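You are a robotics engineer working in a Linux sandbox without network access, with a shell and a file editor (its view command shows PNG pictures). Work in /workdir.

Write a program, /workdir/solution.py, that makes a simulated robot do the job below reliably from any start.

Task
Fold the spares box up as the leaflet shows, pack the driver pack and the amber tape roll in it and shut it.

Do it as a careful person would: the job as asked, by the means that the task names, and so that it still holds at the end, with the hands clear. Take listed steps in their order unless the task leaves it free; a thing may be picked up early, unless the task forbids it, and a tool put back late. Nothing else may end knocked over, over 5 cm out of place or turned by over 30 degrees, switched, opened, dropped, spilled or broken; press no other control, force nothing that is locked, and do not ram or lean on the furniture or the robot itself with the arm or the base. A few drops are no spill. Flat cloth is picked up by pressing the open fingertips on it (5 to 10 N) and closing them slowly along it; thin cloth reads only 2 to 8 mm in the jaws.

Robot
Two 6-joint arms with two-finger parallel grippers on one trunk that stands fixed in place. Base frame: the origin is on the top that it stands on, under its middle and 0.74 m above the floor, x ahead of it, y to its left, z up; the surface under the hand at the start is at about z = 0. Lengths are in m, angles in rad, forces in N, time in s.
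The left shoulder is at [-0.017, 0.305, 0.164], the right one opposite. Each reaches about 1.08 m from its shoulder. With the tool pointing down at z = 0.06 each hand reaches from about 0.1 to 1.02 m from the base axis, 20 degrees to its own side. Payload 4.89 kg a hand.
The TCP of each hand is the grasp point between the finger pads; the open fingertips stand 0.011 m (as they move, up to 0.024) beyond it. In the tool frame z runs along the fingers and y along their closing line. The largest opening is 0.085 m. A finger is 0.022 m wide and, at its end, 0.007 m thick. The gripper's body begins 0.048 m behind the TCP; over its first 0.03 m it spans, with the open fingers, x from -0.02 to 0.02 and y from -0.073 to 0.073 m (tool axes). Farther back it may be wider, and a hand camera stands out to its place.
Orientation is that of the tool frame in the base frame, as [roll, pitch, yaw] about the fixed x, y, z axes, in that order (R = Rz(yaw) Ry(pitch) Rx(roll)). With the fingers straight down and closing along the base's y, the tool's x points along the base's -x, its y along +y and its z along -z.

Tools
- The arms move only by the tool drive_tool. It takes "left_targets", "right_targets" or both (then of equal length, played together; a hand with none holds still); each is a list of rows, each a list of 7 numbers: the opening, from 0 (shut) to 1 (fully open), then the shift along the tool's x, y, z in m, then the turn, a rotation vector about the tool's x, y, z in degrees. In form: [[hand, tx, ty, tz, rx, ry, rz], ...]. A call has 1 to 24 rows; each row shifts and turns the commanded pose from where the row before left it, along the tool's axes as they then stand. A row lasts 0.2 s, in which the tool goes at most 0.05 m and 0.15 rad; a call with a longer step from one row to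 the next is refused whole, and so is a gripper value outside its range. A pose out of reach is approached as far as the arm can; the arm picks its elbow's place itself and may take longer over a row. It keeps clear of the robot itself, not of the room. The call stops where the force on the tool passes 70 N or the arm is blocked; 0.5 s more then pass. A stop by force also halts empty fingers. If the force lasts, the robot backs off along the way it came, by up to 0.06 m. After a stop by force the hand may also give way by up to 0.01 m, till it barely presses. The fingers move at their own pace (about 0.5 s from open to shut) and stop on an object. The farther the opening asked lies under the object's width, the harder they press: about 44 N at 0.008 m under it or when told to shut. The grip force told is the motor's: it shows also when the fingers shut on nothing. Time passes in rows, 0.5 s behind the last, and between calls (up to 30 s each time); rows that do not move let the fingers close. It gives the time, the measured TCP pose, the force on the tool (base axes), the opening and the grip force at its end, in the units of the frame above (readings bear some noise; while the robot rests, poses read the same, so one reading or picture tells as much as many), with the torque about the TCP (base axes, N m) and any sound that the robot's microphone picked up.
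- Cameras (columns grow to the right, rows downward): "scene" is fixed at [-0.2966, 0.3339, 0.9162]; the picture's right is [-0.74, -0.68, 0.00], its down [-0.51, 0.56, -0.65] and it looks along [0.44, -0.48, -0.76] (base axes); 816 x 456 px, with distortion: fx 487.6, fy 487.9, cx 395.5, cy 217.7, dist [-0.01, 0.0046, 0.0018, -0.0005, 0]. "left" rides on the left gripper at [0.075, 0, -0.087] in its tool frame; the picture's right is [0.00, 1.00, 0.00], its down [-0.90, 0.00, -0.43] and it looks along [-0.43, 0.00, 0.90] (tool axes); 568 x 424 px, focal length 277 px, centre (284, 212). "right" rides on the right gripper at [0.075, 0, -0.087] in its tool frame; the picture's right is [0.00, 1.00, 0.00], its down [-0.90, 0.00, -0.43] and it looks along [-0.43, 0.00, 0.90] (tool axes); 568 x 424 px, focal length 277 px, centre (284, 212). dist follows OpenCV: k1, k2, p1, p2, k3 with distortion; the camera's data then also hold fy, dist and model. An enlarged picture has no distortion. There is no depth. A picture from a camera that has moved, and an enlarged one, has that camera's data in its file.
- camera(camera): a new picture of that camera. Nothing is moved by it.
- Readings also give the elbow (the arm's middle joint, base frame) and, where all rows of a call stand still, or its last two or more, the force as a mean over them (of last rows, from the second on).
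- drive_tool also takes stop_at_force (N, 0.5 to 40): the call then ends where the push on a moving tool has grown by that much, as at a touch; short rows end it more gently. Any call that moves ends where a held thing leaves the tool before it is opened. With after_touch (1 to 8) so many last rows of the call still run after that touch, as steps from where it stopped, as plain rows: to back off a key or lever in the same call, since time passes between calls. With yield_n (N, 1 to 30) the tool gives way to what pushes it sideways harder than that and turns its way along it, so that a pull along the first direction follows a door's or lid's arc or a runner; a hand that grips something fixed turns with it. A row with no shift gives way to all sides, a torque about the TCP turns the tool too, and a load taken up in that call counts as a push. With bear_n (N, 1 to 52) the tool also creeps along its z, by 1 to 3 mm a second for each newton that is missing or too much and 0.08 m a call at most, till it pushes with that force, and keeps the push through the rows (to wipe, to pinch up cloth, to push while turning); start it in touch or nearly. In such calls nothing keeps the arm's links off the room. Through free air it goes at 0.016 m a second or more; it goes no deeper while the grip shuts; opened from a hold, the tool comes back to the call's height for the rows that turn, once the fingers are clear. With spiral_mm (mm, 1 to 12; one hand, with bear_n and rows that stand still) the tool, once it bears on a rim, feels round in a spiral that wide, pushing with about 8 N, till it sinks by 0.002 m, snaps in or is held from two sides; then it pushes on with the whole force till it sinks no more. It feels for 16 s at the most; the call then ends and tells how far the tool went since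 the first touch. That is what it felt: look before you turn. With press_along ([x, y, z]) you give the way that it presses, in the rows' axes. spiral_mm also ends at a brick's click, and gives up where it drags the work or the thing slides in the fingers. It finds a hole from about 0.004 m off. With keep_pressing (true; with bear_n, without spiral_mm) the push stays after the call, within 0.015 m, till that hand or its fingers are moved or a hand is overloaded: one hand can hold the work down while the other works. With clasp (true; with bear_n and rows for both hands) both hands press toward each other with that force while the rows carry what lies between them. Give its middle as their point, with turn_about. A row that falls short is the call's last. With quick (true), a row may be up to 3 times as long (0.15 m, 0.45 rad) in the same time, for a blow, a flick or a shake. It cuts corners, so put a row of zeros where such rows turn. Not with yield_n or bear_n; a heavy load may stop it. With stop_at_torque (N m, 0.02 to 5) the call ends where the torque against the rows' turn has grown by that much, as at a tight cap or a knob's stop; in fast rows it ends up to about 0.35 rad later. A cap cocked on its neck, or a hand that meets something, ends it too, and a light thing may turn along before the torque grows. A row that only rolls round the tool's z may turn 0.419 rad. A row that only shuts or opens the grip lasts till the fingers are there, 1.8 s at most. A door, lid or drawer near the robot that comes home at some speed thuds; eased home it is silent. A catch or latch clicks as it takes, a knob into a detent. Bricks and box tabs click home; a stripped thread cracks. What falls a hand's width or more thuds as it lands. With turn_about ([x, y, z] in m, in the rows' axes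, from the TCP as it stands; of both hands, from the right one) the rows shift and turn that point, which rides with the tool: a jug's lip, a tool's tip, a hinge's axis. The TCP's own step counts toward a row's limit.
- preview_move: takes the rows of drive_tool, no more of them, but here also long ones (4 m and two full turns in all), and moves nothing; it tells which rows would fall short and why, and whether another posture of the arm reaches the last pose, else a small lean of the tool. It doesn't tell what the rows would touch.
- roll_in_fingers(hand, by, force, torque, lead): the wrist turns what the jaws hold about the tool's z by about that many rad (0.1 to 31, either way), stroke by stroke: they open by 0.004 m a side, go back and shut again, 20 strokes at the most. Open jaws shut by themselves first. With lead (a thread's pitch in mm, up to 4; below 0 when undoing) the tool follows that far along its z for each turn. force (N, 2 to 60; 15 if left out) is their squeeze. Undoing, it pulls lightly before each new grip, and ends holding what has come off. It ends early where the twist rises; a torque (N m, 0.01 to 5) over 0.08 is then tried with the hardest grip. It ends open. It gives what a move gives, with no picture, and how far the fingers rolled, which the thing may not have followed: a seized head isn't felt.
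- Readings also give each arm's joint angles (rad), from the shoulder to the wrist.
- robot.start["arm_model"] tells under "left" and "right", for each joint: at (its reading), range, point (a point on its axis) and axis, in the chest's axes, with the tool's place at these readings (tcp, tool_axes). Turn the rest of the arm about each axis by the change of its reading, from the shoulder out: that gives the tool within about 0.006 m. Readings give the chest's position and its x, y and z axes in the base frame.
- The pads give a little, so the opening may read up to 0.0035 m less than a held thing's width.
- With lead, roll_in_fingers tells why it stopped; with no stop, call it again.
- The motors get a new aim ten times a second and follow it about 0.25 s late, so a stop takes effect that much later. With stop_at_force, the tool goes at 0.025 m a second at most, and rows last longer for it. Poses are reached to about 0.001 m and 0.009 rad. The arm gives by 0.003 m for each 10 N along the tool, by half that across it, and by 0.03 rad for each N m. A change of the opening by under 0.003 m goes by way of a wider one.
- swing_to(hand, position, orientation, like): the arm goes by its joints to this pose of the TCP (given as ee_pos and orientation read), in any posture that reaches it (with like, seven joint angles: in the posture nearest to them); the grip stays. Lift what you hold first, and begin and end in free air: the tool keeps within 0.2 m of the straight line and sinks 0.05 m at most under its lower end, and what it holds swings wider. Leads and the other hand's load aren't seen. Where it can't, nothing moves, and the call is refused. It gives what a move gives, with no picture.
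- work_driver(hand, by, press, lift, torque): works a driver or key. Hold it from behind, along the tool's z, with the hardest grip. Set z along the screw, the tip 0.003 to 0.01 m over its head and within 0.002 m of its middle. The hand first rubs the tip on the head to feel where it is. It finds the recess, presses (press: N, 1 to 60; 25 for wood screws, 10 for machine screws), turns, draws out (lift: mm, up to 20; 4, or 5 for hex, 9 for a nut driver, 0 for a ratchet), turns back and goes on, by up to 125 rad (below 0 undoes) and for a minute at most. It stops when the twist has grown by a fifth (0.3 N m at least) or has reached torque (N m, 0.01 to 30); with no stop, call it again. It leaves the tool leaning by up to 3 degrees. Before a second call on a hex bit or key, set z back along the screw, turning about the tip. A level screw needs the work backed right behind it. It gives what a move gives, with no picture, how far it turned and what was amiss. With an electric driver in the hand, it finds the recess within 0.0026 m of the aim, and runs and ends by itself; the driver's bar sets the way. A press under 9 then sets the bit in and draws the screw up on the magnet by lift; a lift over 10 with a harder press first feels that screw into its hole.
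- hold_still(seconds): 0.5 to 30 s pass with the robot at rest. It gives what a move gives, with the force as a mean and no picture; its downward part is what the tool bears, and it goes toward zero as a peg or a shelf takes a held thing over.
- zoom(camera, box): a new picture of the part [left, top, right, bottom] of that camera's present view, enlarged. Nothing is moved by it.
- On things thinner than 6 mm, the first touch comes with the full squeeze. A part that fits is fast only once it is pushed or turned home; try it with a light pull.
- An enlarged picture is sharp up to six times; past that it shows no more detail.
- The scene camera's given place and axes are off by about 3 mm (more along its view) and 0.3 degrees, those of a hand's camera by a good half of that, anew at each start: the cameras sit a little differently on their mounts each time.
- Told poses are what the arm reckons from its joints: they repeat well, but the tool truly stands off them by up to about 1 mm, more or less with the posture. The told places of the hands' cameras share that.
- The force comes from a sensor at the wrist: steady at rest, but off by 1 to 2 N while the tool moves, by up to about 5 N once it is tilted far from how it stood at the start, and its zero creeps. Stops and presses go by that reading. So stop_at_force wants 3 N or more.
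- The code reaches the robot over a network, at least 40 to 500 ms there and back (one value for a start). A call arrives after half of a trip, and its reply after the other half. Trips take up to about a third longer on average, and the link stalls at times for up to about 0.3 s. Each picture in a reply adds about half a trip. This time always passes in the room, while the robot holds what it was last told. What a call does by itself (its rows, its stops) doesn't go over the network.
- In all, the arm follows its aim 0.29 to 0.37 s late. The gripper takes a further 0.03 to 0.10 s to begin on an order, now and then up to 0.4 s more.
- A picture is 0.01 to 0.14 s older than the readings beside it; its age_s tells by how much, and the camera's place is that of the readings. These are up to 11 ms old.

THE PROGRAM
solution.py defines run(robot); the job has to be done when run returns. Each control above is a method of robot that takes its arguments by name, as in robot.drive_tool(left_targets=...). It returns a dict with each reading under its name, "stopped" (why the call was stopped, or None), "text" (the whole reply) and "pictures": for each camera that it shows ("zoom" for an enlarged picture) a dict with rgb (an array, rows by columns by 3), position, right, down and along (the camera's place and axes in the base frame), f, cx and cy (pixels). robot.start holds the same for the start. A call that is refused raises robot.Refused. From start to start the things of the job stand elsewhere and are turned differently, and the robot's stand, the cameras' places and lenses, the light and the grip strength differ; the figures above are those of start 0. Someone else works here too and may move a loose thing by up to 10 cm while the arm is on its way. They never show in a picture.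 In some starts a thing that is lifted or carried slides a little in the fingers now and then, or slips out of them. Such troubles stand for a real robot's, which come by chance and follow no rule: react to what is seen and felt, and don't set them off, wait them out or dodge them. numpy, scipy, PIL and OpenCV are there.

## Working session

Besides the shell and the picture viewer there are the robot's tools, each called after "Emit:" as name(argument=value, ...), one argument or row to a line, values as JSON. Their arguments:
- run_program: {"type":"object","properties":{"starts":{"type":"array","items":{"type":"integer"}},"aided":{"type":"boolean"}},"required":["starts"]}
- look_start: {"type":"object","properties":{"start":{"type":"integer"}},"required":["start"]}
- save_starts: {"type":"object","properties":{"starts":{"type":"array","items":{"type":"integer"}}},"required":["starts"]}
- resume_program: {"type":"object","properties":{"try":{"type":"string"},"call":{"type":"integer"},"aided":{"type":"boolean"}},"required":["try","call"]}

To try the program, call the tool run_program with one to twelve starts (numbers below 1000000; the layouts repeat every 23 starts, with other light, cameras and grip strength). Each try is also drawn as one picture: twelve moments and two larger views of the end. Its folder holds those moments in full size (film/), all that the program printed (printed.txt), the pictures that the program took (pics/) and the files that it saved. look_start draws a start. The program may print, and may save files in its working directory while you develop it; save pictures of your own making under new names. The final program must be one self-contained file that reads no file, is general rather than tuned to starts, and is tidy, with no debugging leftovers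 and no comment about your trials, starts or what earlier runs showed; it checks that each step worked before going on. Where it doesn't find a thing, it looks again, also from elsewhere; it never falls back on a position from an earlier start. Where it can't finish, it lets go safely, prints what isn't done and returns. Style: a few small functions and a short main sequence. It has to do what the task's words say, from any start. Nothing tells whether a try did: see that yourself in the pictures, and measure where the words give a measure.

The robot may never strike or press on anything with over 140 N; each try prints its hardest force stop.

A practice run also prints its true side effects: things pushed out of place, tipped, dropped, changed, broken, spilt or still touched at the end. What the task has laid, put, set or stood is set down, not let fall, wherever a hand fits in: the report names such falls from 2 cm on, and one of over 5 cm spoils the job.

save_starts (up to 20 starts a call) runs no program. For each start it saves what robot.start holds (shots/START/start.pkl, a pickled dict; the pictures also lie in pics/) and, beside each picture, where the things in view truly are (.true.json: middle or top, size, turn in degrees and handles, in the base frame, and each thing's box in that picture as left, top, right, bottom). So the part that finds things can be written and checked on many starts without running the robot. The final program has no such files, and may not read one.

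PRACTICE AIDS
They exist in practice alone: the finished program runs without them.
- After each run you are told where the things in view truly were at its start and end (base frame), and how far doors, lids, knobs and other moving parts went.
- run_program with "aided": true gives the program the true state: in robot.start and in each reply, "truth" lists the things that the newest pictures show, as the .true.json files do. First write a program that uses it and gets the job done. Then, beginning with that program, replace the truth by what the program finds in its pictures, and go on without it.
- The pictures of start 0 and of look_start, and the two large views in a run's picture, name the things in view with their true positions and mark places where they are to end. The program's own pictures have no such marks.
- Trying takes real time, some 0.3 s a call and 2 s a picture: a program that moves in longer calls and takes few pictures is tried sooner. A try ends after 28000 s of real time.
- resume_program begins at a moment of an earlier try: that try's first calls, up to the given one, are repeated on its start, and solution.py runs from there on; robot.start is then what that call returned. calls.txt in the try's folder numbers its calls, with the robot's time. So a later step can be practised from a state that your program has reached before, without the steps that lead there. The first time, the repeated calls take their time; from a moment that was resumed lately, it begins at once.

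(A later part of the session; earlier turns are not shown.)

Emit:
run_program(
  starts=[69,70,71,72,73,74,75,76,77,78,79,80],
  aided=true,
)

```text
start 69: the program ran to its end; ended at 1293 s after 587 calls; force stops 0; side effects: none; picture: runs/111_start69/film.png
truly, at the start (base frame, m): spares box middle [0.103, -0.196, 0.002], turned -158.0 degrees; driver pack middle [0.032, 0.099, 0.009], turned 91.0 degrees; spares box inside top [0.103, -0.198, 0.003], turned -158.0 degrees; box leaflet middle [0.397, -0.109, 0.133], turned -86.0 degrees; motor carton middle [0.63, -0.74, 0.06], turned -94.0 degrees; spares box left side middle [0.206, -0.153, 0.002], turned to 0.0 degrees (shut 90.0, open 0.0); spares box lid flap middle [0.22, -0.479, 0.002], turned to 0.0 degrees (shut 90.0, open 0.0); spares box left back ear middle [0.247, -0.252, 0.002], turned to 0.0 degrees (shut 90.0, open 0.0); spares box left lid wing middle [0.278, -0.354, 0.002], turned to 0.0 degrees (shut 90.0, open 0.0); spares box left front ear middle [0.165, -0.054, 0.002], turned to -0.0 degrees (shut 90.0, open 0.0); spares box lid middle [0.183, -0.389, 0.002], turned to 0.0 degrees (shut 90.0, open 0.0)
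truly, at the end (base frame, m): spares box middle [0.122, 0.244, 0.002], turned 111.0 degrees; spares box left lid wing middle [0.147, 0.166, 0.032], turned to 90.0 degrees (shut 90.0, open 0.0); spares box wall top middle [0.195, 0.272, 0.053], turned to 90.5 degrees (shut 90.0, open 0.0); spares box left side middle [0.152, 0.164, 0.027], turned to 90.2 degrees (shut 90.0, open 0.0); spares box lid middle [0.115, 0.242, 0.052], turned to 92.7 degrees (shut 90.0, open 0.0); spares box lid flap middle [0.187, 0.269, 0.031], turned to 87.0 degrees (shut 90.0, open 0.0); spares box inner wall middle [0.191, 0.271, 0.027], turned to 88.7 degrees (shut 90.0, open 0.0); spares box front wall middle [0.198, 0.273, 0.027], turned to 89.4 degrees (shut 90.0, open 0.0); spares box back wall middle [0.044, 0.215, 0.027], turned to 87.6 degrees (shut 90.0, open 0.0); spares box right lid wing middle [0.089, 0.319, 0.033], turned to 93.8 degrees (shut 90.0, open 0.0); spares box right side middle [0.091, 0.325, 0.027], turned to 91.4 degrees (shut 90.0, open 0.0); spares box right back ear middle [0.028, 0.27, 0.026], turned to 90.0 degrees (shut 90.0, open 0.0); box leaflet middle [0.397, -0.109, 0.133], turned -86.0 degrees
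truly, parts that move: spares box left side turns from 90 (shut) to 0 (open) degrees: 0 at the start, 0 to 143.6 on the way, 90.2 at the end; spares box lid flap turns from 90 (shut) to 0 (open) degrees: 0 at the start, 0 to 127 on the way, 87 at the end; spares box left back ear turns from 90 (shut) to 0 (open) degrees: 0 at the start, -20.7 to 149.4 on the way, 89.5 at the end; spares box left lid wing turns from 90 (shut) to 0 (open) degrees: 0 at the start, 0 to 157.2 on the way, 90 at the end; spares box left front ear turns from 90 (shut) to 0 (open) degrees: -0 at the start, -20.7 to 141.4 on the way, 89.6 at the end; spares box lid turns from 90 (shut) to 0 (open) degrees: 0 at the start, -2.7 to 92.7 on the way, 92.7 at the end; spares box back wall turns from 90 (shut) to 0 (open) degrees: -0 at the start, -0.5 to 90.5 on the way, 87.6 at the end; spares box right side turns from 90 (shut) to 0 (open) degrees: 0 at the start, 0 to 141.5 on the way, 91.4 at the end

start 70: the program ran to its end; ended at 1275 s after 543 calls; force stops 0; side effects: none; picture: runs/111_start70/film.png
truly, at the start (base frame, m): spares box middle [0.02, -0.24, 0.002], turned -18.0 degrees; driver pack middle [0.208, -0.421, 0.009], turned -19.0 degrees; spares box inside top [0.021, -0.238, 0.003], turned -18.0 degrees; amber tape roll middle [0.115, -0.649, 0.008], turned 26.0 degrees; spares box right lid wing middle [0.181, -0.068, 0.002], turned to 0.0 degrees (shut 90.0, open 0.0)
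truly, at the end (base frame, m): spares box middle [0.191, -0.102, 0.002], turned 106.0 degrees; spares box wall top middle [0.267, -0.081, 0.053], turned to 89.4 degrees (shut 90.0, open 0.0); spares box lid middle [0.184, -0.104, 0.054], turned to 91.7 degrees (shut 90.0, open 0.0); spares box lid flap middle [0.259, -0.083, 0.034], turned to 87.9 degrees (shut 90.0, open 0.0); spares box inner wall middle [0.263, -0.082, 0.027], turned to 89.8 degrees (shut 90.0, open 0.0); spares box back wall middle [0.112, -0.125, 0.027], turned to 87.5 degrees (shut 90.0, open 0.0); spares box front wall middle [0.27, -0.08, 0.027], turned to 89.4 degrees (shut 90.0, open 0.0); spares box left lid wing middle [0.21, -0.182, 0.034], turned to 90.6 degrees (shut 90.0, open 0.0); spares box left side middle [0.215, -0.186, 0.027], turned to 89.6 degrees (shut 90.0, open 0.0); spares box right lid wing middle [0.166, -0.025, 0.034], turned to 92.8 degrees (shut 90.0, open 0.0); spares box right side middle [0.167, -0.019, 0.027], turned to 89.2 degrees (shut 90.0, open 0.0); box leaflet middle [-0.285, -0.273, 0.133], turned 86.0 degrees
truly, parts that move: spares box right lid wing turns from 90 (shut) to 0 (open) degrees: 0 at the start, 0 to 155.4 on the way, 92.8 at the end; spares box back wall turns from 90 (shut) to 0 (open) degrees: -0 at the start, -0.5 to 90.5 on the way, 87.5 at the end; spares box right back ear turns from 90 (shut) to 0 (open) degrees: 0 at the start, -12.6 to 150.7 on the way, 89.4 at the end; spares box lid turns from 90 (shut) to 0 (open) degrees: 0 at the start, -2.6 to 91.7 on the way, 91.7 at the end; spares box right side turns from 90 (shut) to 0 (open) degrees: 0 at the start, 0 to 140.7 on the way, 89.2 at the end; spares box left back ear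 turns from 90 (shut) to 0 (open) degrees: 0 at the start, -17.3 to 149.7 on the way, 89.4 at the end; spares box left side turns from 90 (shut) to 0 (open) degrees: 0 at the start, 0 to 142.3 on the way, 89.6 at the end; spares box left lid wing turns from 90 (shut) to 0 (open) degrees: 0 at the start, 0 to 158.8 on the way, 90.6 at the end

start 71: the program ran to its end; ended at 1130 s after 461 calls; force stops 1, the hardest at 70 N; side effects: none; picture: runs/111_start71/film.png
truly, at the start (base frame, m): spares box middle [0.153, -0.072, 0.002], turned 175.0 degrees; driver pack middle [0.117, 0.243, 0.009], turned 83.0 degrees; spares box inside top [0.153, -0.074, 0.003], turned 175.0 degrees; amber tape roll middle [0.315, 0.096, 0.008], turned -173.0 degrees; box leaflet middle [0.545, -0.066, 0.133], turned -89.0 degrees; spares box left side middle [0.264, -0.083, 0.002], turned to 0.0 degrees (shut 90.0, open 0.0); spares box left back ear middle [0.254, -0.189, 0.002], turned to 0.0 degrees (shut 90.0, open 0.0); spares box left front ear middle [0.274, 0.025, 0.002], turned to -0.0 degrees (shut 90.0, open 0.0); spares box left lid wing middle [0.234, -0.293, 0.002], turned to 0.0 degrees (shut 90.0, open 0.0)
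truly, at the end (base frame, m): spares box middle [0.38, 0.278, 0.002], turned 148.0 degrees; spares box lid middle [0.376, 0.272, 0.054], turned to 91.7 degrees (shut 90.0, open 0.0); spares box right lid wing middle [0.309, 0.318, 0.034], turned to 92.6 degrees (shut 90.0, open 0.0); spares box back wall middle [0.335, 0.208, 0.027], turned to 87.5 degrees (shut 90.0, open 0.0); spares box left lid wing middle [0.447, 0.231, 0.034], turned to 90.0 degrees (shut 90.0, open 0.0); spares box right side middle [0.306, 0.324, 0.027], turned to 89.4 degrees (shut 90.0, open 0.0); spares box left side middle [0.453, 0.232, 0.027], turned to 89.4 degrees (shut 90.0, open 0.0); spares box wall top middle [0.421, 0.344, 0.053], turned to 91.0 degrees (shut 90.0, open 0.0); spares box lid flap middle [0.417, 0.337, 0.034], turned to 87.9 degrees (shut 90.0, open 0.0); spares box inner wall middle [0.419, 0.341, 0.027], turned to 88.2 degrees (shut 90.0, open 0.0); spares box front wall middle [0.423, 0.347, 0.027], turned to 89.4 degrees (shut 90.0, open 0.0); box leaflet middle [0.545, -0.066, 0.133], turned -89.0 degrees
truly, parts that move: spares box left side turns from 90 (shut) to 0 (open) degrees: 0 at the start, 0 to 144.3 on the way, 89.4 at the end; spares box left back ear turns from 90 (shut) to 0 (open) degrees: 0 at the start, -22.6 to 149.6 on the way, 89.4 at the end; spares box left front ear turns from 90 (shut) to 0 (open) degrees: -0 at the start, -22.7 to 139.7 on the way, 89.6 at the end; spares box left lid wing turns from 90 (shut) to 0 (open) degrees: 0 at the start, 0 to 158.8 on the way, 90 at the end; spares box back wall turns from 90 (shut) to 0 (open) degrees: -0 at the start, -0.3 to 90.5 on the way, 87.5 at the end; spares box right side turns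 from 90 (shut) to 0 (open) degrees: 0 at the start, 0 to 140.9 on the way, 89.4 at the end; spares box front wall turns from 90 (shut) to 0 (open) degrees: -0 at the start, -0.1 to 90.5 on the way, 89.4 at the end; spares box right back ear turns from 90 (shut) to 0 (open) degrees: 0 at the start, -13 to 151.6 on the way, 89.4 at the end

start 72: the program ran to its end; ended at 1226 s after 513 calls; force stops 0; side effects: none; picture: runs/111_start72/film.png
truly, at the start (base frame, m): spares box middle [0.179, -0.08, 0.002], turned -146.0 degrees; driver pack middle [0.31, 0.153, 0.009], turned 61.0 degrees; spares box inside top [0.18, -0.081, 0.003], turned -146.0 degrees; amber tape roll middle [0.125, 0.164, 0.008], turned 0.0 degrees; box leaflet middle [0.539, -0.031, 0.133], turned -72.0 degrees; spares box left lid wing middle [0.383, -0.198, 0.002], turned to 0.0 degrees (shut 90.0, open 0.0); spares box left back ear middle [0.332, -0.105, 0.002], turned to 0.0 degrees (shut 90.0, open 0.0); spares box lid flap middle [0.352, -0.333, 0.002], turned to 0.0 degrees (shut 90.0, open 0.0); spares box lid middle [0.297, -0.253, 0.002], turned to 0.0 degrees (shut 90.0, open 0.0)
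truly, at the end (base frame, m): spares box middle [0.081, -0.129, 0.002], turned -67.0 degrees; spares box lid middle [0.087, -0.126, 0.053], turned to 92.0 degrees (shut 90.0, open 0.0); spares box right lid wing middle [0.117, -0.202, 0.034], turned to 90.3 degrees (shut 90.0, open 0.0); spares box right side middle [0.115, -0.208, 0.027], turned to 89.6 degrees (shut 90.0, open 0.0); spares box left lid wing middle [0.052, -0.053, 0.034], turned to 94.6 degrees (shut 90.0, open 0.0); spares box back wall middle [0.157, -0.096, 0.027], turned to 87.5 degrees (shut 90.0, open 0.0); spares box left side middle [0.046, -0.049, 0.027], turned to 89.7 degrees (shut 90.0, open 0.0); spares box wall top middle [0.009, -0.16, 0.052], turned to 92.0 degrees (shut 90.0, open 0.0); spares box lid flap middle [0.016, -0.156, 0.033], turned to 87.6 degrees (shut 90.0, open 0.0); spares box inner wall middle [0.012, -0.158, 0.027], turned to 87.1 degrees (shut 90.0, open 0.0); spares box front wall middle [0.006, -0.161, 0.027], turned to 89.4 degrees (shut 90.0, open 0.0); box leaflet middle [0.539, -0.031, 0.133], turned -72.0 degrees
truly, parts that move: spares box left lid wing turns from 90 (shut) to 0 (open) degrees: 0 at the start, 0 to 158.2 on the way, 94.6 at the end; spares box left back ear turns from 90 (shut) to 0 (open) degrees: 0 at the start, -18.8 to 150.7 on the way, 89.4 at the end; spares box lid flap turns from 90 (shut) to 0 (open) degrees: 0 at the start, 0 to 130.4 on the way, 87.6 at the end; spares box lid turns from 90 (shut) to 0 (open) degrees: 0 at the start, -2.7 to 92 on the way, 92 at the end; spares box back wall turns from 90 (shut) to 0 (open) degrees: -0 at the start, -0.2 to 90.5 on the way, 87.5 at the end; spares box right back ear turns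 from 90 (shut) to 0 (open) degrees: 0 at the start, -11.6 to 151.2 on the way, 89.7 at the end; spares box right side turns from 90 (shut) to 0 (open) degrees: 0 at the start, 0 to 140.2 on the way, 89.6 at the end; spares box right lid wing turns from 90 (shut) to 0 (open) degrees: 0 at the start, 0 to 159 on the way, 90.3 at the end

start 73: the program ran to its end; ended at 958 s after 436 calls; force stops 0; side effects: none; picture: runs/111_start73/film.png
truly, at the start (base frame, m): spares box middle [0.248, -0.04, 0.002], turned 160.0 degrees; driver pack middle [0.224, 0.221, 0.009], turned 68.0 degrees; spares box inside top [0.248, -0.042, 0.003], turned 160.0 degrees; amber tape roll middle [0.004, 0.179, 0.008], turned 50.0 degrees; box leaflet middle [0.564, -0.037, 0.133], turned -85.0 degrees; spares box left front ear middle [0.39, 0.022, 0.002], turned to -0.0 degrees (shut 90.0, open 0.0); spares box left side middle [0.354, -0.079, 0.002], turned to 0.0 degrees (shut 90.0, open 0.0); spares box left back ear middle [0.317, -0.179, 0.002], turned to 0.0 degrees (shut 90.0, open 0.0); spares box front wall middle [0.285, 0.06, 0.002], turned to -0.0 degrees (shut 90.0, open 0.0); spares box wall top middle [0.295, 0.087, 0.002], turned to -0.0 degrees (shut 90.0, open 0.0); spares box inner wall middle [0.305, 0.114, 0.002], turned to -0.0 degrees (shut 90.0, open 0.0); spares box left lid wing middle [0.271, -0.275, 0.002], turned to 0.0 degrees (shut 90.0, open 0.0); spares box back wall middle [0.211, -0.141, 0.002], turned to -0.0 degrees (shut 90.0, open 0.0)
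truly, at the end (base frame, m): spares box middle [0.315, 0.06, 0.002], turned 174.0 degrees; spares box lid middle [0.315, 0.053, 0.053], turned to 91.9 degrees (shut 90.0, open 0.0); spares box wall top middle [0.324, 0.138, 0.052], turned to 92.8 degrees (shut 90.0, open 0.0); spares box left lid wing middle [0.396, 0.047, 0.034], turned to 90.5 degrees (shut 90.0, open 0.0); spares box lid flap middle [0.323, 0.13, 0.033], turned to 87.7 degrees (shut 90.0, open 0.0); spares box right lid wing middle [0.234, 0.066, 0.034], turned to 92.5 degrees (shut 90.0, open 0.0); spares box back wall middle [0.306, -0.022, 0.027], turned to 87.5 degrees (shut 90.0, open 0.0); spares box left side middle [0.401, 0.05, 0.027], turned to 89.7 degrees (shut 90.0, open 0.0); spares box inner wall middle [0.324, 0.134, 0.027], turned to 86.4 degrees (shut 90.0, open 0.0); spares box left back ear middle [0.364, -0.024, 0.027], turned to 89.4 degrees (shut 90.0, open 0.0); spares box front wall middle [0.325, 0.142, 0.027], turned to 89.5 degrees (shut 90.0, open 0.0); spares box right side middle [0.229, 0.07, 0.027], turned to 89.7 degrees (shut 90.0, open 0.0); box leaflet middle [0.564, -0.037, 0.133], turned -85.0 degrees
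truly, parts that move: spares box left front ear turns from 90 (shut) to 0 (open) degrees: -0 at the start, -20.8 to 139.4 on the way, 89.6 at the end; spares box left side turns from 90 (shut) to 0 (open) degrees: 0 at the start, 0 to 143.6 on the way, 89.7 at the end; spares box left back ear turns from 90 (shut) to 0 (open) degrees: 0 at the start, -20.8 to 149.8 on the way, 89.4 at the end; spares box front wall turns from 90 (shut) to 0 (open) degrees: -0 at the start, -0.1 to 90.5 on the way, 89.5 at the end; spares box wall top turns from 90 (shut) to 0 (open) degrees: -0 at the start, -0 to 98.4 on the way, 92.8 at the end; spares box inner wall turns from 90 (shut) to 0 (open) degrees: -0 at the start, -0 to 105.7 on the way, 86.4 at the end; spares box left lid wing turns from 90 (shut) to 0 (open) degrees: 0 at the start, 0 to 159.3 on the way, 90.5 at the end; spares box back wall turns from 90 (shut) to 0 (open) degrees: -0 at the start, -0.5 to 90.5 on the way, 87.5 at the end

start 74: the program ran to its end; ended at 1387 s after 616 calls; force stops 0; side effects: none; picture: runs/111_start74/film.png
truly, at the start (base frame, m): spares box middle [0.085, -0.178, 0.002], turned -158.0 degrees; driver pack middle [0.192, 0.1, 0.009], turned -141.0 degrees; spares box inside top [0.086, -0.18, 0.003], turned -158.0 degrees; box leaflet middle [0.42, -0.084, 0.133], turned -80.0 degrees; motor carton middle [0.63, -0.74, 0.06], turned -94.0 degrees; spares box left lid wing middle [0.26, -0.337, 0.002], turned to 0.0 degrees (shut 90.0, open 0.0)
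truly, at the end (base frame, m): spares box middle [0.133, 0.245, 0.002], turned 109.0 degrees; spares box wall top middle [0.207, 0.271, 0.053], turned to 90.3 degrees (shut 90.0, open 0.0); spares box lid flap middle [0.199, 0.268, 0.031], turned to 87.1 degrees (shut 90.0, open 0.0); spares box front wall middle [0.21, 0.272, 0.027], turned to 89.4 degrees (shut 90.0, open 0.0); spares box inner wall middle [0.203, 0.27, 0.027], turned to 88.9 degrees (shut 90.0, open 0.0); spares box lid middle [0.126, 0.243, 0.052], turned to 92.6 degrees (shut 90.0, open 0.0); spares box left lid wing middle [0.156, 0.167, 0.033], turned to 91.0 degrees (shut 90.0, open 0.0); spares box left side middle [0.161, 0.163, 0.027], turned to 89.4 degrees (shut 90.0, open 0.0); spares box right lid wing middle [0.103, 0.32, 0.033], turned to 93.8 degrees (shut 90.0, open 0.0); spares box right side middle [0.104, 0.327, 0.027], turned to 89.3 degrees (shut 90.0, open 0.0); spares box left back ear middle [0.078, 0.165, 0.027], turned to 89.4 degrees (shut 90.0, open 0.0); spares box back wall middle [0.055, 0.218, 0.027], turned to 87.5 degrees (shut 90.0, open 0.0); box leaflet middle [0.42, -0.084, 0.133], turned -80.0 degrees
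truly, parts that move: spares box left lid wing turns from 90 (shut) to 0 (open) degrees: 0 at the start, 0 to 161.1 on the way, 91 at the end; spares box left back ear turns from 90 (shut) to 0 (open) degrees: 0 at the start, -23.2 to 148.1 on the way, 89.4 at the end; spares box left side turns from 90 (shut) to 0 (open) degrees: 0 at the start, 0 to 144.5 on the way, 89.4 at the end; spares box back wall turns from 90 (shut) to 0 (open) degrees: -0 at the start, -0.5 to 90.5 on the way, 87.5 at the end; spares box lid turns from 90 (shut) to 0 (open) degrees: 0 at the start, -3.2 to 92.6 on the way, 92.6 at the end; spares box right back ear turns from 90 (shut) to 0 (open) degrees: 0 at the start, -11.2 to 150.7 on the way, 89.4 at the end; spares box left front ear turns from 90 (shut) to 0 (open) degrees: -0 at the start, -23.2 to 140.6 on the way, 89.6 at the end; spares box front wall turns from 90 (shut) to 0 (open) degrees: -0 at the start, -0.1 to 90.5 on the way, 89.4 at the end

start 75: the program ran to its end; ended at 961 s after 459 calls; force stops 0; side effects: none; picture: runs/111_start75/film.png
truly, at the start (base frame, m): spares box middle [0.222, 0.001, 0.002], turned -37.0 degrees; spares box inside top [0.223, 0.003, 0.003], turned -37.0 degrees; amber tape roll middle [0.325, -0.196, 0.008], turned 6.0 degrees; spares box right lid wing middle [0.431, 0.109, 0.002], turned to 0.0 degrees (shut 90.0, open 0.0); spares box lid flap middle [0.407, 0.246, 0.002], turned to 0.0 degrees (shut 90.0, open 0.0); spares box lid middle [0.348, 0.168, 0.002], turned to -0.0 degrees (shut 90.0, open 0.0); spares box back wall middle [0.286, 0.087, 0.002], turned to -0.0 degrees (shut 90.0, open 0.0); spares box right side middle [0.311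, -0.066, 0.002], turned to 0.0 degrees (shut 90.0, open 0.0)
truly, at the end (base frame, m): spares box middle [0.3, -0.05, 0.002], turned 4.0 degrees; spares box left lid wing middle [0.218, -0.051, 0.034], turned to 89.7 degrees (shut 90.0, open 0.0); spares box lid middle [0.3, -0.043, 0.053], turned to 91.8 degrees (shut 90.0, open 0.0); spares box right lid wing middle [0.38, -0.041, 0.034], turned to 94.4 degrees (shut 90.0, open 0.0); spares box left side middle [0.213, -0.055, 0.027], turned to 89.5 degrees (shut 90.0, open 0.0); spares box right side middle [0.387, -0.044, 0.027], turned to 89.5 degrees (shut 90.0, open 0.0); spares box back wall middle [0.295, 0.033, 0.027], turned to 87.5 degrees (shut 90.0, open 0.0); spares box wall top middle [0.305, -0.128, 0.053], turned to 90.9 degrees (shut 90.0, open 0.0); spares box lid flap middle [0.304, -0.12, 0.033], turned to 87.8 degrees (shut 90.0, open 0.0); spares box inner wall middle [0.305, -0.124, 0.027], turned to 88.3 degrees (shut 90.0, open 0.0); spares box front wall middle [0.305, -0.131, 0.027], turned to 89.4 degrees (shut 90.0, open 0.0); box leaflet middle [-0.16, 0.084, 0.133], turned 91.0 degrees
truly, parts that move: spares box right lid wing turns from 90 (shut) to 0 (open) degrees: 0 at the start, 0 to 158 on the way, 94.4 at the end; spares box lid flap turns from 90 (shut) to 0 (open) degrees: 0 at the start, 0 to 128.6 on the way, 87.8 at the end; spares box lid turns from 90 (shut) to 0 (open) degrees: -0 at the start, -2.7 to 91.8 on the way, 91.8 at the end; spares box back wall turns from 90 (shut) to 0 (open) degrees: -0 at the start, -0.2 to 90.5 on the way, 87.5 at the end; spares box right side turns from 90 (shut) to 0 (open) degrees: 0 at the start, 0 to 142.9 on the way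, 89.5 at the end; spares box left back ear turns from 90 (shut) to 0 (open) degrees: 0 at the start, -10.6 to 150.7 on the way, 89.8 at the end; spares box right front ear turns from 90 (shut) to 0 (open) degrees: -0 at the start, -18.9 to 138.3 on the way, 89.6 at the end; spares box wall top turns from 90 (shut) to 0 (open) degrees: -0 at the start, -0 to 94.8 on the way, 90.9 at the end

start 76: the program ran to its end; ended at 1272 s after 516 calls; force stops 0; side effects: none; picture: runs/111_start76/film.png
truly, at the start (base frame, m): spares box middle [0.065, -0.162, 0.002], turned -180.0 degrees; driver pack middle [0.177, 0.211, 0.009], turned -152.0 degrees; spares box inside top [0.065, -0.164, 0.003], turned -180.0 degrees; amber tape roll middle [0.257, 0.038, 0.008], turned 112.0 degrees; box leaflet middle [0.484, -0.175, 0.133], turned -70.0 degrees; motor carton middle [0.63, -0.74, 0.06], turned -94.0 degrees; spares box left lid wing middle [0.168, -0.374, 0.002], turned to 0.0 degrees (shut 90.0, open 0.0)
truly, at the end (base frame, m): spares box middle [0.321, 0.201, 0.002], turned 145.0 degrees; spares box lid middle [0.316, 0.195, 0.054], turned to 91.5 degrees (shut 90.0, open 0.0); spares box right lid wing middle [0.253, 0.245, 0.034], turned to 94.0 degrees (shut 90.0, open 0.0); spares box wall top middle [0.366, 0.265, 0.053], turned to 91.0 degrees (shut 90.0, open 0.0); spares box right side middle [0.25, 0.251, 0.027], turned to 89.5 degrees (shut 90.0, open 0.0); spares box left lid wing middle [0.385, 0.151, 0.034], turned to 90.7 degrees (shut 90.0, open 0.0); spares box left side middle [0.391, 0.151, 0.027], turned to 89.5 degrees (shut 90.0, open 0.0); spares box right back ear middle [0.228, 0.171, 0.027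], turned to 89.4 degrees (shut 90.0, open 0.0); spares box lid flap middle [0.361, 0.258, 0.034], turned to 88.0 degrees (shut 90.0, open 0.0); spares box back wall middle [0.273, 0.133, 0.027], turned to 87.5 degrees (shut 90.0, open 0.0); spares box inner wall middle [0.364, 0.262, 0.027], turned to 88.2 degrees (shut 90.0, open 0.0); spares box front wall middle [0.368, 0.268, 0.027], turned to 89.4 degrees (shut 90.0, open 0.0); box leaflet middle [0.484, -0.175, 0.133], turned -70.0 degrees
truly, parts that move: spares box left lid wing turns from 90 (shut) to 0 (open) degrees: 0 at the start, 0 to 159.3 on the way, 90.7 at the end; spares box left side turns from 90 (shut) to 0 (open) degrees: 0 at the start, 0 to 142.7 on the way, 89.5 at the end; spares box front wall turns from 90 (shut) to 0 (open) degrees: -0 at the start, -0.1 to 90.5 on the way, 89.4 at the end; spares box back wall turns from 90 (shut) to 0 (open) degrees: -0 at the start, -0.4 to 90.5 on the way, 87.5 at the end; spares box left front ear turns from 90 (shut) to 0 (open) degrees: -0 at the start, -18.5 to 138.4 on the way, 89.6 at the end; spares box wall top turns from 90 (shut) to 0 (open) degrees: -0 at the start, -0 to 96.6 on the way, 91 at the end; spares box left back ear turns from 90 (shut) to 0 (open) degrees: 0 at the start, -18.5 to 146.9 on the way, 89.4 at the end; spares box right side turns from 90 (shut) to 0 (open) degrees: 0 at the start, 0 to 142.2 on the way, 89.5 at the end

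start 77: the program ran to its end; ended at 1117 s after 466 calls; force stops 0; side effects: none; picture: runs/111_start77/film.png
truly, at the start (base frame, m): spares box middle [0.094, -0.157, 0.002], turned 168.0 degrees; driver pack middle [0.145, 0.138, 0.009], turned 166.0 degrees; spares box inside top [0.094, -0.159, 0.003], turned 168.0 degrees; amber tape roll middle [0.289, 0.036, 0.008], turned 73.0 degrees; box leaflet middle [0.519, -0.136, 0.133], turned -108.0 degrees; motor carton middle [0.63, -0.74, 0.06], turned -94.0 degrees
truly, at the end (base frame, m): spares box middle [0.289, 0.085, 0.002], turned 175.0 degrees; spares box wall top middle [0.295, 0.163, 0.052], turned to 92.4 degrees (shut 90.0, open 0.0); spares box lid middle [0.288, 0.078, 0.053], turned to 91.8 degrees (shut 90.0, open 0.0); spares box lid flap middle [0.295, 0.155, 0.033], turned to 87.8 degrees (shut 90.0, open 0.0); spares box inner wall middle [0.295, 0.159, 0.027], turned to 86.8 degrees (shut 90.0, open 0.0); spares box front wall middle [0.296, 0.167, 0.027], turned to 89.5 degrees (shut 90.0, open 0.0); spares box right lid wing middle [0.207, 0.088, 0.034], turned to 91.2 degrees (shut 90.0, open 0.0); spares box back wall middle [0.281, 0.003, 0.027], turned to 87.5 degrees (shut 90.0, open 0.0); spares box right side middle [0.202, 0.092, 0.027], turned to 89.7 degrees (shut 90.0, open 0.0); spares box left lid wing middle [0.37, 0.074, 0.034], turned to 90.9 degrees (shut 90.0, open 0.0); spares box left side middle [0.375, 0.078, 0.027], turned to 89.7 degrees (shut 90.0, open 0.0); box leaflet middle [0.516, -0.133, 0.133], turned -107.0 degrees
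truly, parts that move: spares box left side turns from 90 (shut) to 0 (open) degrees: 0 at the start, 0 to 144.4 on the way, 89.7 at the end; spares box front wall turns from 90 (shut) to 0 (open) degrees: -0 at the start, -0.1 to 90.5 on the way, 89.5 at the end; spares box back wall turns from 90 (shut) to 0 (open) degrees: -0 at the start, -0.2 to 90.5 on the way, 87.5 at the end; spares box right side turns from 90 (shut) to 0 (open) degrees: 0 at the start, 0 to 140.7 on the way, 89.7 at the end; spares box wall top turns from 90 (shut) to 0 (open) degrees: -0 at the start, -0 to 97.1 on the way, 92.4 at the end; spares box left front ear turns from 90 (shut) to 0 (open) degrees: -0 at the start, -23 to 137.4 on the way, 89.6 at the end; spares box right front ear turns from 90 (shut) to 0 (open) degrees: -0 at the start, -12.7 to 141.7 on the way, 89.6 at the end; spares box left back ear turns from 90 (shut) to 0 (open) degrees: 0 at the start, -23 to 148.4 on the way, 89.4 at the end

start 78: the program ran to its end; ended at 1093 s after 428 calls; force stops 0; side effects: none; picture: runs/111_start78/film.png
truly, at the start (base frame, m): spares box middle [0.227, 0.001, 0.002], turned 156.0 degrees; spares box inside top [0.227, -0.001, 0.003], turned 156.0 degrees; amber tape roll middle [0.025, 0.176, 0.008], turned 64.0 degrees; box leaflet middle [0.515, -0.018, 0.133], turned -84.0 degrees; spares box left front ear middle [0.374, 0.052, 0.002], turned to -0.0 degrees (shut 90.0, open 0.0); spares box left side middle [0.329, -0.046, 0.002], turned to 0.0 degrees (shut 90.0, open 0.0); spares box wall top middle [0.284, 0.125, 0.002], turned to -0.0 degrees (shut 90.0, open 0.0); spares box front wall middle [0.272, 0.099, 0.002], turned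 to -0.0 degrees (shut 90.0, open 0.0); spares box inner wall middle [0.296, 0.151, 0.002], turned to -0.0 degrees (shut 90.0, open 0.0); spares box left back ear middle [0.285, -0.143, 0.002], turned to 0.0 degrees (shut 90.0, open 0.0); spares box back wall middle [0.183, -0.097, 0.002], turned to -0.0 degrees (shut 90.0, open 0.0)
truly, at the end (base frame, m): spares box lid middle [0.286, 0.029, 0.054], turned to 91.7 degrees (shut 90.0, open 0.0); spares box wall top middle [0.284, 0.115, 0.052], turned to 91.5 degrees (shut 90.0, open 0.0); spares box right lid wing middle [0.205, 0.03, 0.034], turned to 93.7 degrees (shut 90.0, open 0.0); spares box lid flap middle [0.284, 0.106, 0.034], turned to 87.8 degrees (shut 90.0, open 0.0); spares box right side middle [0.199, 0.034, 0.027], turned to 89.5 degrees (shut 90.0, open 0.0); spares box inner wall middle [0.284, 0.111, 0.027], turned to 87.7 degrees (shut 90.0, open 0.0); spares box front wall middle [0.284, 0.118, 0.027], turned to 89.4 degrees (shut 90.0, open 0.0); spares box left lid wing middle [0.368, 0.034, 0.034], turned to 90.0 degrees (shut 90.0, open 0.0); spares box back wall middle [0.288, -0.047, 0.027], turned to 87.5 degrees (shut 90.0, open 0.0); spares box left side middle [0.372, 0.038, 0.027], turned to 89.5 degrees (shut 90.0, open 0.0); box leaflet middle [0.515, -0.018, 0.133], turned -84.0 degrees
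truly, parts that move: spares box left front ear turns from 90 (shut) to 0 (open) degrees: -0 at the start, -12.8 to 139.6 on the way, 89.6 at the end; spares box left side turns from 90 (shut) to 0 (open) degrees: 0 at the start, 0 to 140.8 on the way, 89.5 at the end; spares box wall top turns from 90 (shut) to 0 (open) degrees: -0 at the start, -0 to 97.2 on the way, 91.5 at the end; spares box front wall turns from 90 (shut) to 0 (open) degrees: -0 at the start, -0.1 to 90.5 on the way, 89.4 at the end; spares box inner wall turns from 90 (shut) to 0 (open) degrees: -0 at the start, -0 to 108 on the way, 87.7 at the end; spares box left back ear turns from 90 (shut) to 0 (open) degrees: 0 at the start, -12.8 to 152 on the way, 89.7 at the end; spares box back wall turns from 90 (shut) to 0 (open) degrees: -0 at the start, -0.2 to 90.5 on the way, 87.5 at the end; spares box left lid wing turns from 90 (shut) to 0 (open) degrees: 0 at the start, 0 to 159.8 on the way, 90 at the end

start 79: the program ran to its end; ended at 1078 s after 478 calls; force stops 1, the hardest at 70 N; side effects: none; picture: runs/111_start79/film.png
truly, at the start (base frame, m): spares box middle [0.202, -0.149, 0.002], turned -161.0 degrees; driver pack middle [0.233, 0.182, 0.009], turned 29.0 degrees; amber tape roll middle [0.114, 0.123, 0.008], turned -52.0 degrees; box leaflet middle [0.497, -0.112, 0.133], turned -93.0 degrees; spares box left front ear middle [0.273, -0.011, 0.002], turned to -0.0 degrees (shut 90.0, open 0.0); spares box left side middle [0.308, -0.113, 0.002], turned to 0.0 degrees (shut 90.0, open 0.0); motor carton middle [0.68, -0.69, 0.06], turned -94.0 degrees; spares box left lid wing middle [0.367, -0.318, 0.002], turned to 0.0 degrees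 (shut 90.0, open 0.0); spares box wall top middle [0.158, -0.021, 0.002], turned to -0.0 degrees (shut 90.0, open 0.0); spares box inner wall middle [0.148, 0.006, 0.002], turned to -0.0 degrees (shut 90.0, open 0.0); spares box front wall middle [0.167, -0.048, 0.002], turned to -0.0 degrees (shut 90.0, open 0.0); spares box left back ear middle [0.342, -0.214, 0.002], turned to 0.0 degrees (shut 90.0, open 0.0)
truly, at the end (base frame, m): spares box left lid wing middle [0.398, 0.163, 0.034], turned to 90.2 degrees (shut 90.0, open 0.0); spares box right lid wing middle [0.261, 0.249, 0.034], turned to 94.5 degrees (shut 90.0, open 0.0); spares box wall top middle [0.373, 0.276, 0.052], turned to 93.2 degrees (shut 90.0, open 0.0); spares box lid middle [0.327, 0.203, 0.054], turned to 91.7 degrees (shut 90.0, open 0.0); spares box left side middle [0.404, 0.163, 0.027], turned to 89.7 degrees (shut 90.0, open 0.0); spares box right side middle [0.258, 0.256, 0.027], turned to 89.7 degrees (shut 90.0, open 0.0); spares box lid flap middle [0.368, 0.269, 0.034], turned to 87.9 degrees (shut 90.0, open 0.0); spares box inner wall middle [0.371, 0.273, 0.027], turned to 86.0 degrees (shut 90.0, open 0.0); spares box front wall middle [0.375, 0.279, 0.027], turned to 89.5 degrees (shut 90.0, open 0.0); spares box back wall middle [0.287, 0.14, 0.027], turned to 87.5 degrees (shut 90.0, open 0.0); box leaflet middle [0.497, -0.112, 0.133], turned -93.0 degrees
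truly, parts that move: spares box left front ear turns from 90 (shut) to 0 (open) degrees: -0 at the start, -19.7 to 138.6 on the way, 89.6 at the end; spares box left side turns from 90 (shut) to 0 (open) degrees: 0 at the start, 0 to 143.2 on the way, 89.7 at the end; spares box left lid wing turns from 90 (shut) to 0 (open) degrees: 0 at the start, 0 to 159.3 on the way, 90.2 at the end; spares box wall top turns from 90 (shut) to 0 (open) degrees: -0 at the start, -0 to 97.7 on the way, 93.2 at the end; spares box inner wall turns from 90 (shut) to 0 (open) degrees: -0 at the start, -0 to 107.6 on the way, 86 at the end; spares box front wall turns from 90 (shut) to 0 (open) degrees: -0 at the start, -0.1 to 90.5 on the way, 89.5 at the end; spares box left back ear turns from 90 (shut) to 0 (open) degrees: 0 at the start, -19.7 to 150.8 on the way, 89.8 at the end; spares box back wall turns from 90 (shut) to 0 (open) degrees: -0 at the start, -0.5 to 90.5 on the way, 87.5 at the end

start 80: the program ran to its end; ended at 1127 s after 465 calls; force stops 0; side effects: none; picture: runs/111_start80/film.png
truly, at the start (base frame, m): spares box middle [0.087, -0.202, 0.002], turned 150.0 degrees; driver pack middle [0.162, 0.053, 0.009], turned 115.0 degrees; spares box inside top [0.086, -0.203, 0.003], turned 150.0 degrees; amber tape roll middle [0.163, 0.164, 0.008], turned 148.0 degrees; box leaflet middle [0.431, -0.23, 0.133], turned -98.0 degrees; motor carton middle [0.63, -0.74, 0.06], turned -94.0 degrees
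truly, at the end (base frame, m): spares box middle [0.366, 0.135, 0.002], turned 134.0 degrees; spares box inside top [0.365, 0.133, 0.003], turned 134.0 degrees; spares box lid middle [0.361, 0.13, 0.053], turned to 92.0 degrees (shut 90.0, open 0.0); spares box back wall middle [0.306, 0.077, 0.027], turned to 87.5 degrees (shut 90.0, open 0.0); spares box right lid wing middle [0.307, 0.19, 0.034], turned to 93.7 degrees (shut 90.0, open 0.0); spares box right side middle [0.306, 0.197, 0.027], turned to 89.4 degrees (shut 90.0, open 0.0); spares box right back ear middle [0.269, 0.122, 0.027], turned to 89.4 degrees (shut 90.0, open 0.0); spares box left lid wing middle [0.42, 0.073, 0.034], turned to 90.0 degrees (shut 90.0, open 0.0); spares box left side middle [0.426, 0.072, 0.027], turned to 89.4 degrees (shut 90.0, open 0.0); spares box wall top middle [0.422, 0.189, 0.053], turned to 91.1 degrees (shut 90.0, open 0.0); spares box lid flap middle [0.416, 0.183, 0.033], turned to 87.6 degrees (shut 90.0, open 0.0); spares box inner wall middle [0.42, 0.187, 0.027], turned to 88.1 degrees (shut 90.0, open 0.0); spares box front wall middle [0.425, 0.191, 0.027], turned to 89.4 degrees (shut 90.0, open 0.0); box leaflet middle [0.431, -0.23, 0.133], turned -98.0 degrees
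truly, parts that move: spares box left front ear turns from 90 (shut) to 0 (open) degrees: -0 at the start, -23.8 to 140.8 on the way, 89.6 at the end; spares box left side turns from 90 (shut) to 0 (open) degrees: 0 at the start, 0 to 144.7 on the way, 89.4 at the end; spares box inner wall turns from 90 (shut) to 0 (open) degrees: -0 at the start, -0 to 108.2 on the way, 88.1 at the end; spares box wall top turns from 90 (shut) to 0 (open) degrees: -0 at the start, -0 to 97.2 on the way, 91.1 at the end; spares box front wall turns from 90 (shut) to 0 (open) degrees: -0 at the start, -0.1 to 90.5 on the way, 89.4 at the end; spares box left back ear turns from 90 (shut) to 0 (open) degrees: 0 at the start, -23.8 to 148.6 on the way, 89.4 at the end; spares box right side turns from 90 (shut) to 0 (open) degrees: 0 at the start, 0 to 141.1 on the way, 89.4 at the end; spares box back wall turns from 90 (shut) to 0 (open) degrees: -0 at the start, -0.5 to 90.5 on the way, 87.5 at the end
```

```bash
cd /workdir && dev/s
```

```text
[69=0] -1.6,1.4,0.4 walls [-1. 1.] x -0.11 0.73 clutter 2329 slide pack S- S+ slide FE- slide BE- slide BE+ slide roll FE+ slide hook pack<RIM=45/50> tuck cc slide W- flap slide W+ loosen pack [lost] pack roll slide shut [end t 1293.1 cpu 98] err 2.6
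[70=1] leaflet None None walls [-1. 0.505] x -0.07 0.3 clutter 1 slide pack S- S+ BE+ slide FE- BE- slide FE+ slide hook slide tuck cc slide W- W+ slide flap loosen roll slide pack slide shut [end t 1274.0 cpu 84] err 1.7
[71=2] 2.3,-0.6,1.0 walls [-1. 1.] x -0.06 0.78 clutter 2298 S-(n2 a0.93) slide roll S+ FE- FE+ BE- BE+ hook slide roll tuck roll cc W- W+ flap loosen pack roll shut {t=1086 left passed its limit a [0.4297 0.3565 0.0738]} [end t 1128.4 cpu 63] err 2.6
[72=3] 6.4,2.9,0.8 walls [-1. 1.] x -0.055 0.78 clutter 2279 slide S- slide pack S+ FE- FE+ BE- BE+ hook(n4 a0.99)<RIM=45/44> slide tuck cc W- W+ flap loosen roll roll slide pack pack shut [end t 1225.0 cpu 95] err 4.0
[73=4] 4.6,-0.3,1.0 walls [-1. 1.] x -0.06 0.78 clutter 2303 S- slide pack [lost] pack S+ FE- FE+ BE- BE+ hook tuck cc W- W+ slide flap loosen pack roll shut [end t 957.9 cpu 64] err 3.4
[74=5] -1.1,-1.8,0.0 walls [-1. 1.] x -0.105 0.73 clutter 2492 slide S- S+ slide FE- FE+ BE- slide pack BE+ slide roll hook pack tuck pack cc slide W- W+ slide flap loosen<FL=54/56> pack roll slide shut shut shut [end t 1386.2 cpu 84] err 7.0
[75=6] None walls [-1. 1.] x -0.07 0.4 clutter 510 S+ slide roll S- FE- FE+ BE- BE+ hook tuck cc W- W-<W-=100/100> W+ slide flap loosen pack roll [lost] roll shut [end t 960.5 cpu 64] err 2.1
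[76=7] 4.3,0.2,0.4 walls [-1. 1.] x -0.11 0.73 clutter 2308 slide pack roll slide S- slide pack S+ FE- FE+ BE- slide BE+ hook<RIM=1/48> tuck cc W- flap slide W+ loosen pack roll shut [end t 1271.0 cpu 72] err 4.5
[77=8] -0.2,-1.9,0.6 walls [-1. 1.] x -0.11 0.73 clutter 2321 slide pack roll S- slide S+ FE- FE+ BE- BE+ hook tuck cc W- W+ slide flap loosen pack roll shut [end t 1115.7 cpu 72] err 2.5
[78=9] -1.0,1.1,0.0 walls [-1. 1.] x -0.06 0.78 clutter 1883 slide S- S+ FE- FE+ BE- slide BE+ hook tuck cc W- W+ slide flap loosen pack roll shut [end t 1091.8 cpu 67] err 3.0
[79=10] 0.0,0.4,0.2 walls [-1. 1.] x -0.055 0.78 clutter 2290 S- slide S+ FE- FE+ BE- slide pack roll {t=458 right the held thing left the tool; the comm heard: thud [0.3433} [carried True 0.0] [lost] roll BE+ hook(n4 a1.00) tuck cc W- W+ flap loosen pack roll shut {t=1038 left passed its limit a [0.3807 0.2889 0.0735]} [end t 1077.9 cpu 81] err 3.4
[80=11] 1.5,-0.2,0.4 walls [-1. 1.] x -0.105 0.73 clutter 2264 slide pack S-(n2 a0.93) S+ FE- slide roll FE+ BE- BE+ hook<RIM=1/47> tuck cc W- flap slide W+ loosen pack roll shut [end t 1125.7 cpu 63] err 2.2
```

```bash
cd /workdir && tail -32 runs/111_start74/log.txt | cut -c1-170; tail -6 runs/111_start71/log.txt | cut -c1-200; tail -42 runs/111_start71/calls.txt | cut -c1-200; cat dev/lf.py | head -30; python3 dev/lf.py 111
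```

```text
# wing-
   <t=850 p75 0.256,0.262,143 n=2 a=0.99> e=1.6,1.1,0.5 W-=96/96
# wing+
   <t=915 p79 0.254,0.264,144 n=2 a=1.00> e=1.7,1.5,-0.5 W+=94/96
# slide
   <goal> [  0.335   0.285 121.877]
   <t=947 p83 0.334,0.284,122 n=2 a=1.00> e=1.2,0.9,-0.1 
# flap
   <t=987 p87 0.335,0.284,122 n=2 a=1.00> e=0.9,2.0,-0.3 FL=65/67
# loosen
   <t=1036 p91 0.337,0.284,124 n=2 a=1.00> e=1.3,1.7,-0.1 LID=-3/0 FL=54/56
# carry driver pack
   <plan> left [ 0.619  0.324 37.2  ] [  0.313   0.305 123.877] lean 0
   <pack p92> [ 0.618  0.323 37.2  ] -1.0,-3.0,0.2
   <pack p93> [  0.308   0.307 -56.8  ] -5.0,-3.9,-0.8
   <t=1078 p95 0.338,0.284,124 n=2 a=1.00> e=1.1,1.0,-0.3 BK=8/6 W-=91/100
   <plan> left [0.518 0.38  0.   ] [  0.36    0.251 303.677] lean 0
# carry amber tape roll
   <plan> left [0.518 0.38  0.   ] [  0.36    0.251 303.677] lean 0
   <roll p96> [0.518 0.379 4.8  ] -0.0,0.0,-82.2
   <roll p97> [ 0.36  0.25 13.  ] 0.5,0.9,-18.0
   <t=1117 p99 0.338,0.284,124 n=2 a=1.00> e=1.1,1.0,-0.3 
# slide
   <goal> [  0.127   0.241 109.175]
   <t=1147 p103 0.126,0.243,110 n=2 a=0.99> e=1.2,1.5,0.6 
# shut
   <t=1236 p107 0.126,0.243,109 n=2 a=0.95> e=0.8,7.0,0.4 RIM=90/90 IN=89/89 BK=88/95 LID=92/78 FL=87/75
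# shut
   <t=1315 p111 0.127,0.244,109 n=2 a=0.97> e=1.1,6.4,0.4 LID=93/78 FL=87/75
# shut
   <t=1386 p115 0.126,0.245,109 n=2 a=0.97> e=1.9,6.4,0.2 LID=93/84 FL=87/75
end t 1386.2 cpu 84
   <roll p79> [ 0.411  0.253 20.2  ] 1.0,0.3,36.2
   <t=1053 p81 0.377,0.274,148 n=2 a=1.00> e=-0.5,0.7,-0.1 
# shut
    ! t=1086 left stopped in row 4 (left hand): the force on the tool passed its limit a [0.4297 0.3565 0.0738]
   <t=1128 p85 0.379,0.278,148 n=2 a=1.00> e=1.0,1.1,-0.3 BK=88/88 LID=92/92 FL=88/78
end t 1128.4 cpu 63
420 1030.1 s drive_tool
421 1032.9 s drive_tool
422 1034.9 s drive_tool
423 1037.5 s drive_tool
424 1039.8 s drive_tool
425 1041.2 s hold_still
426 1041.5 s camera
427 1043.7 s drive_tool
428 1049.7 s drive_tool
429 1051.3 s drive_tool
430 1052.6 s hold_still
431 1053.0 s camera
432 1053.5 s camera
433 1057.9 s drive_tool
434 1061.3 s drive_tool
435 1062.6 s hold_still
436 1063.0 s camera
437 1063.5 s camera
438 1065.5 s drive_tool
439 1068.9 s drive_tool
440 1070.8 s drive_tool
441 1076.6 s drive_tool
442 1080.2 s drive_tool
443 1083.4 s drive_tool
444 1084.7 s hold_still
445 1086.2 s drive_tool
446 1088.7 s drive_tool
447 1090.5 s drive_tool
448 1092.2 s drive_tool
449 1096.1 s drive_tool
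450 1098.2 s drive_tool
451 1102.8 s drive_tool
452 1105.6 s drive_tool
453 1116.4 s hold_still
454 1118.0 s drive_tool
455 1120.3 s drive_tool
456 1121.9 s drive_tool
457 1124.0 s drive_tool
458 1127.0 s drive_tool
459 1128.4 s hold_still
460 1128.7 s camera
461 1129.3 s camera
import pickle,glob,sys
for d in sorted(glob.glob(f'/workdir/runs/{sys.argv[1]}_*')):
    last={}; out=[]
    for f in sorted(glob.glob(d+'/p[0-9]*.pkl')):
        p=pickle.load(open(f,'rb'))
        for n in ('box leaflet','motor carton'):
            t=p['truth'].get(n)
            if t and not t.get('old'):
                v=(*t['centre'],t['yaw'])
                if n in last and last[n][0]!=v: out.append((n,last[n],v,p['tag'],f[-7:-4]))
                last[n]=v,f[-7:-4]
    if out: print(d[-11:],*out)
```

```bash
cd /workdir && cat dev/data.py dev/rp.py; python3 dev/data.py 111 74 106 107 110 111
```

```text
from lay import *
np.set_printoptions(precision=3,suppress=True,linewidth=200)
def load(f):
    d=pickle.load(open(f,'rb')); d['rgb']=cv2.imdecode(d['rgb'],1); d['file']=f; return d
def pics(run,start='*'): return [load(f) for f in sorted(glob.glob(f'/workdir/runs/{int(run):03d}_start{start}/p*.pkl'))]
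def sheet_rgb(ims,c=3,w=None):
    w=w or ims[0].shape[1]; h=int(ims[0].shape[0]*w/ims[0].shape[1])
    sheet([cv2.resize(np.ascontiguousarray(i[:,:,::-1]),(w,h),interpolation=cv2.INTER_AREA) for i in ims],c)
if __name__=='__main__':
    P=pics(sys.argv[1],sys.argv[2]); idx=[int(a) for a in sys.argv[3:]] or range(len(P))
    sheet_rgb([cv2.putText(P[i]['rgb'].copy(),f"{i} {P[i]['tag']}",(5,15),0,0.5,(255,0,0)) for i in idx],3 if len(idx)!=4 else 2,520)
class Bag: pass
def views_of(P,offsets=None,leaflet=None):
    offsets=offsets or {h:np.zeros(3) for h in HANDS}; V=[]
    for p in P:
        h=p['cam']
        if h=='scene': continue
        r=p['reading']; sp=lambda h:arm_spheres(h,np.delete(r[h+'_joint angles'],2),r[h+'_opening'])
        v=View(p,offsets[h],np.r_[FEET,sp(h)[:23],sp(other(h))],r[h+'_opening']); v.hide_leaflet(leaflet); v.p=p; V.append(v)
    return V
NAMES = {'side-':'left side','side+':'right side','front ear-':'left front ear','front ear+':'right front ear','back ear-':'left back ear','back ear+':'right back ear','front':'front wall','rim':'wall top','inner':'inner wall','back':'back wall','lid':'lid','wing-':'left lid wing','wing+':'right lid wing','flap':'lid flap'}
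def truth(p):
    T=p['truth']; g=lambda n: None if n not in T else np.array([*T[n]['centre'][:2],T[n]['yaw']],float); L=g('box leaflet')
    return dict(box=g('spares box'),pack=g(PACK),roll=g(ROLL),leaflet=None if L is None else np.array([*place(L,[0,-0.0965,0])[:2],L[2]]),folds={k:T['spares box '+n]['now'] for k,n in NAMES.items() if 'spares box '+n in T})
def err(a,b,m=360):
    if a is None or b is None: return f'{a}/{b}'
    return '%.1f,%.1f,%.1f'%(*(1000*(a-b)[:2]),(a[2]-b[2]+m/2)%m-m/2)
def overlay(v,solids,name=None):
    im=v.p['rgb'].copy() if name is None else cv2.cvtColor(np.uint8(127+120*v.layers[name]),cv2.COLOR_GRAY2RGB)
    for c in solids: cv2.polylines(im,[cv2.convexHull(np.int32(16*v.project(c)))],True,(255,0,0),1,cv2.LINE_AA,4)
    return im
exec(open('/workdir/dev/fake.py').read().split("if __name__=='__main__'")[0])
print=builtins.print; np.set_printoptions(precision=3)
def replay(run,start,i=-1):
    d=f'/workdir/runs/{run:03d}_start{start}'; p=pickle.load(open(sorted(glob.glob(d+'/p*.pkl'))[i],'rb')); r=p['reading']
    f=Fake(0); f.P={h:(np.array(r[h+'_ee_pos']),Rotation.from_euler('xyz',r[h+'_orientation']).as_matrix(),0.0) for h in HANDS}; f.start=f.rep()
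    rig=Rig(f); rig.room.__dict__.update(pickle.load(open(d+'/room.pkl','rb'))[0]); rig.box,rig.folds,rig.items=p['box'],p['folds'],p['items']
    return rig
def chart(rig):
    r=rig.room; im=np.uint8(np.dstack([np.clip(r.bare_around*2000,0,255),(r.to_edge>0)*80+(r.bare_around>0.06)*100,(r.to_clutter==0)*255]))
    P=lambda p:tuple(int(v) for v in ((np.array(p[:2])-MAP[0,0,:2])/CELL)[::-1])
    for s in box_spheres(rig.box,rig.folds,0.01,0): cv2.circle(im,P(s),1,(0,140,200),-1)
    for s in FEET[FEET[:,2]<0.2]: cv2.circle(im,P(s),int(s[3]/CELL),(200,200,200))
    for q in rig.items.values(): cv2.circle(im,P(q),7,(255,255,255),2)
    if r.leaflet is not None: cv2.polylines(im,[np.array([P(q) for q in place(r.leaflet,[[-.21,0,0],[.21,0,0],[.21,.2,0],[-.21,.2,0]])])],True,(0,255,255))
    return im[::-1,::-1]
```

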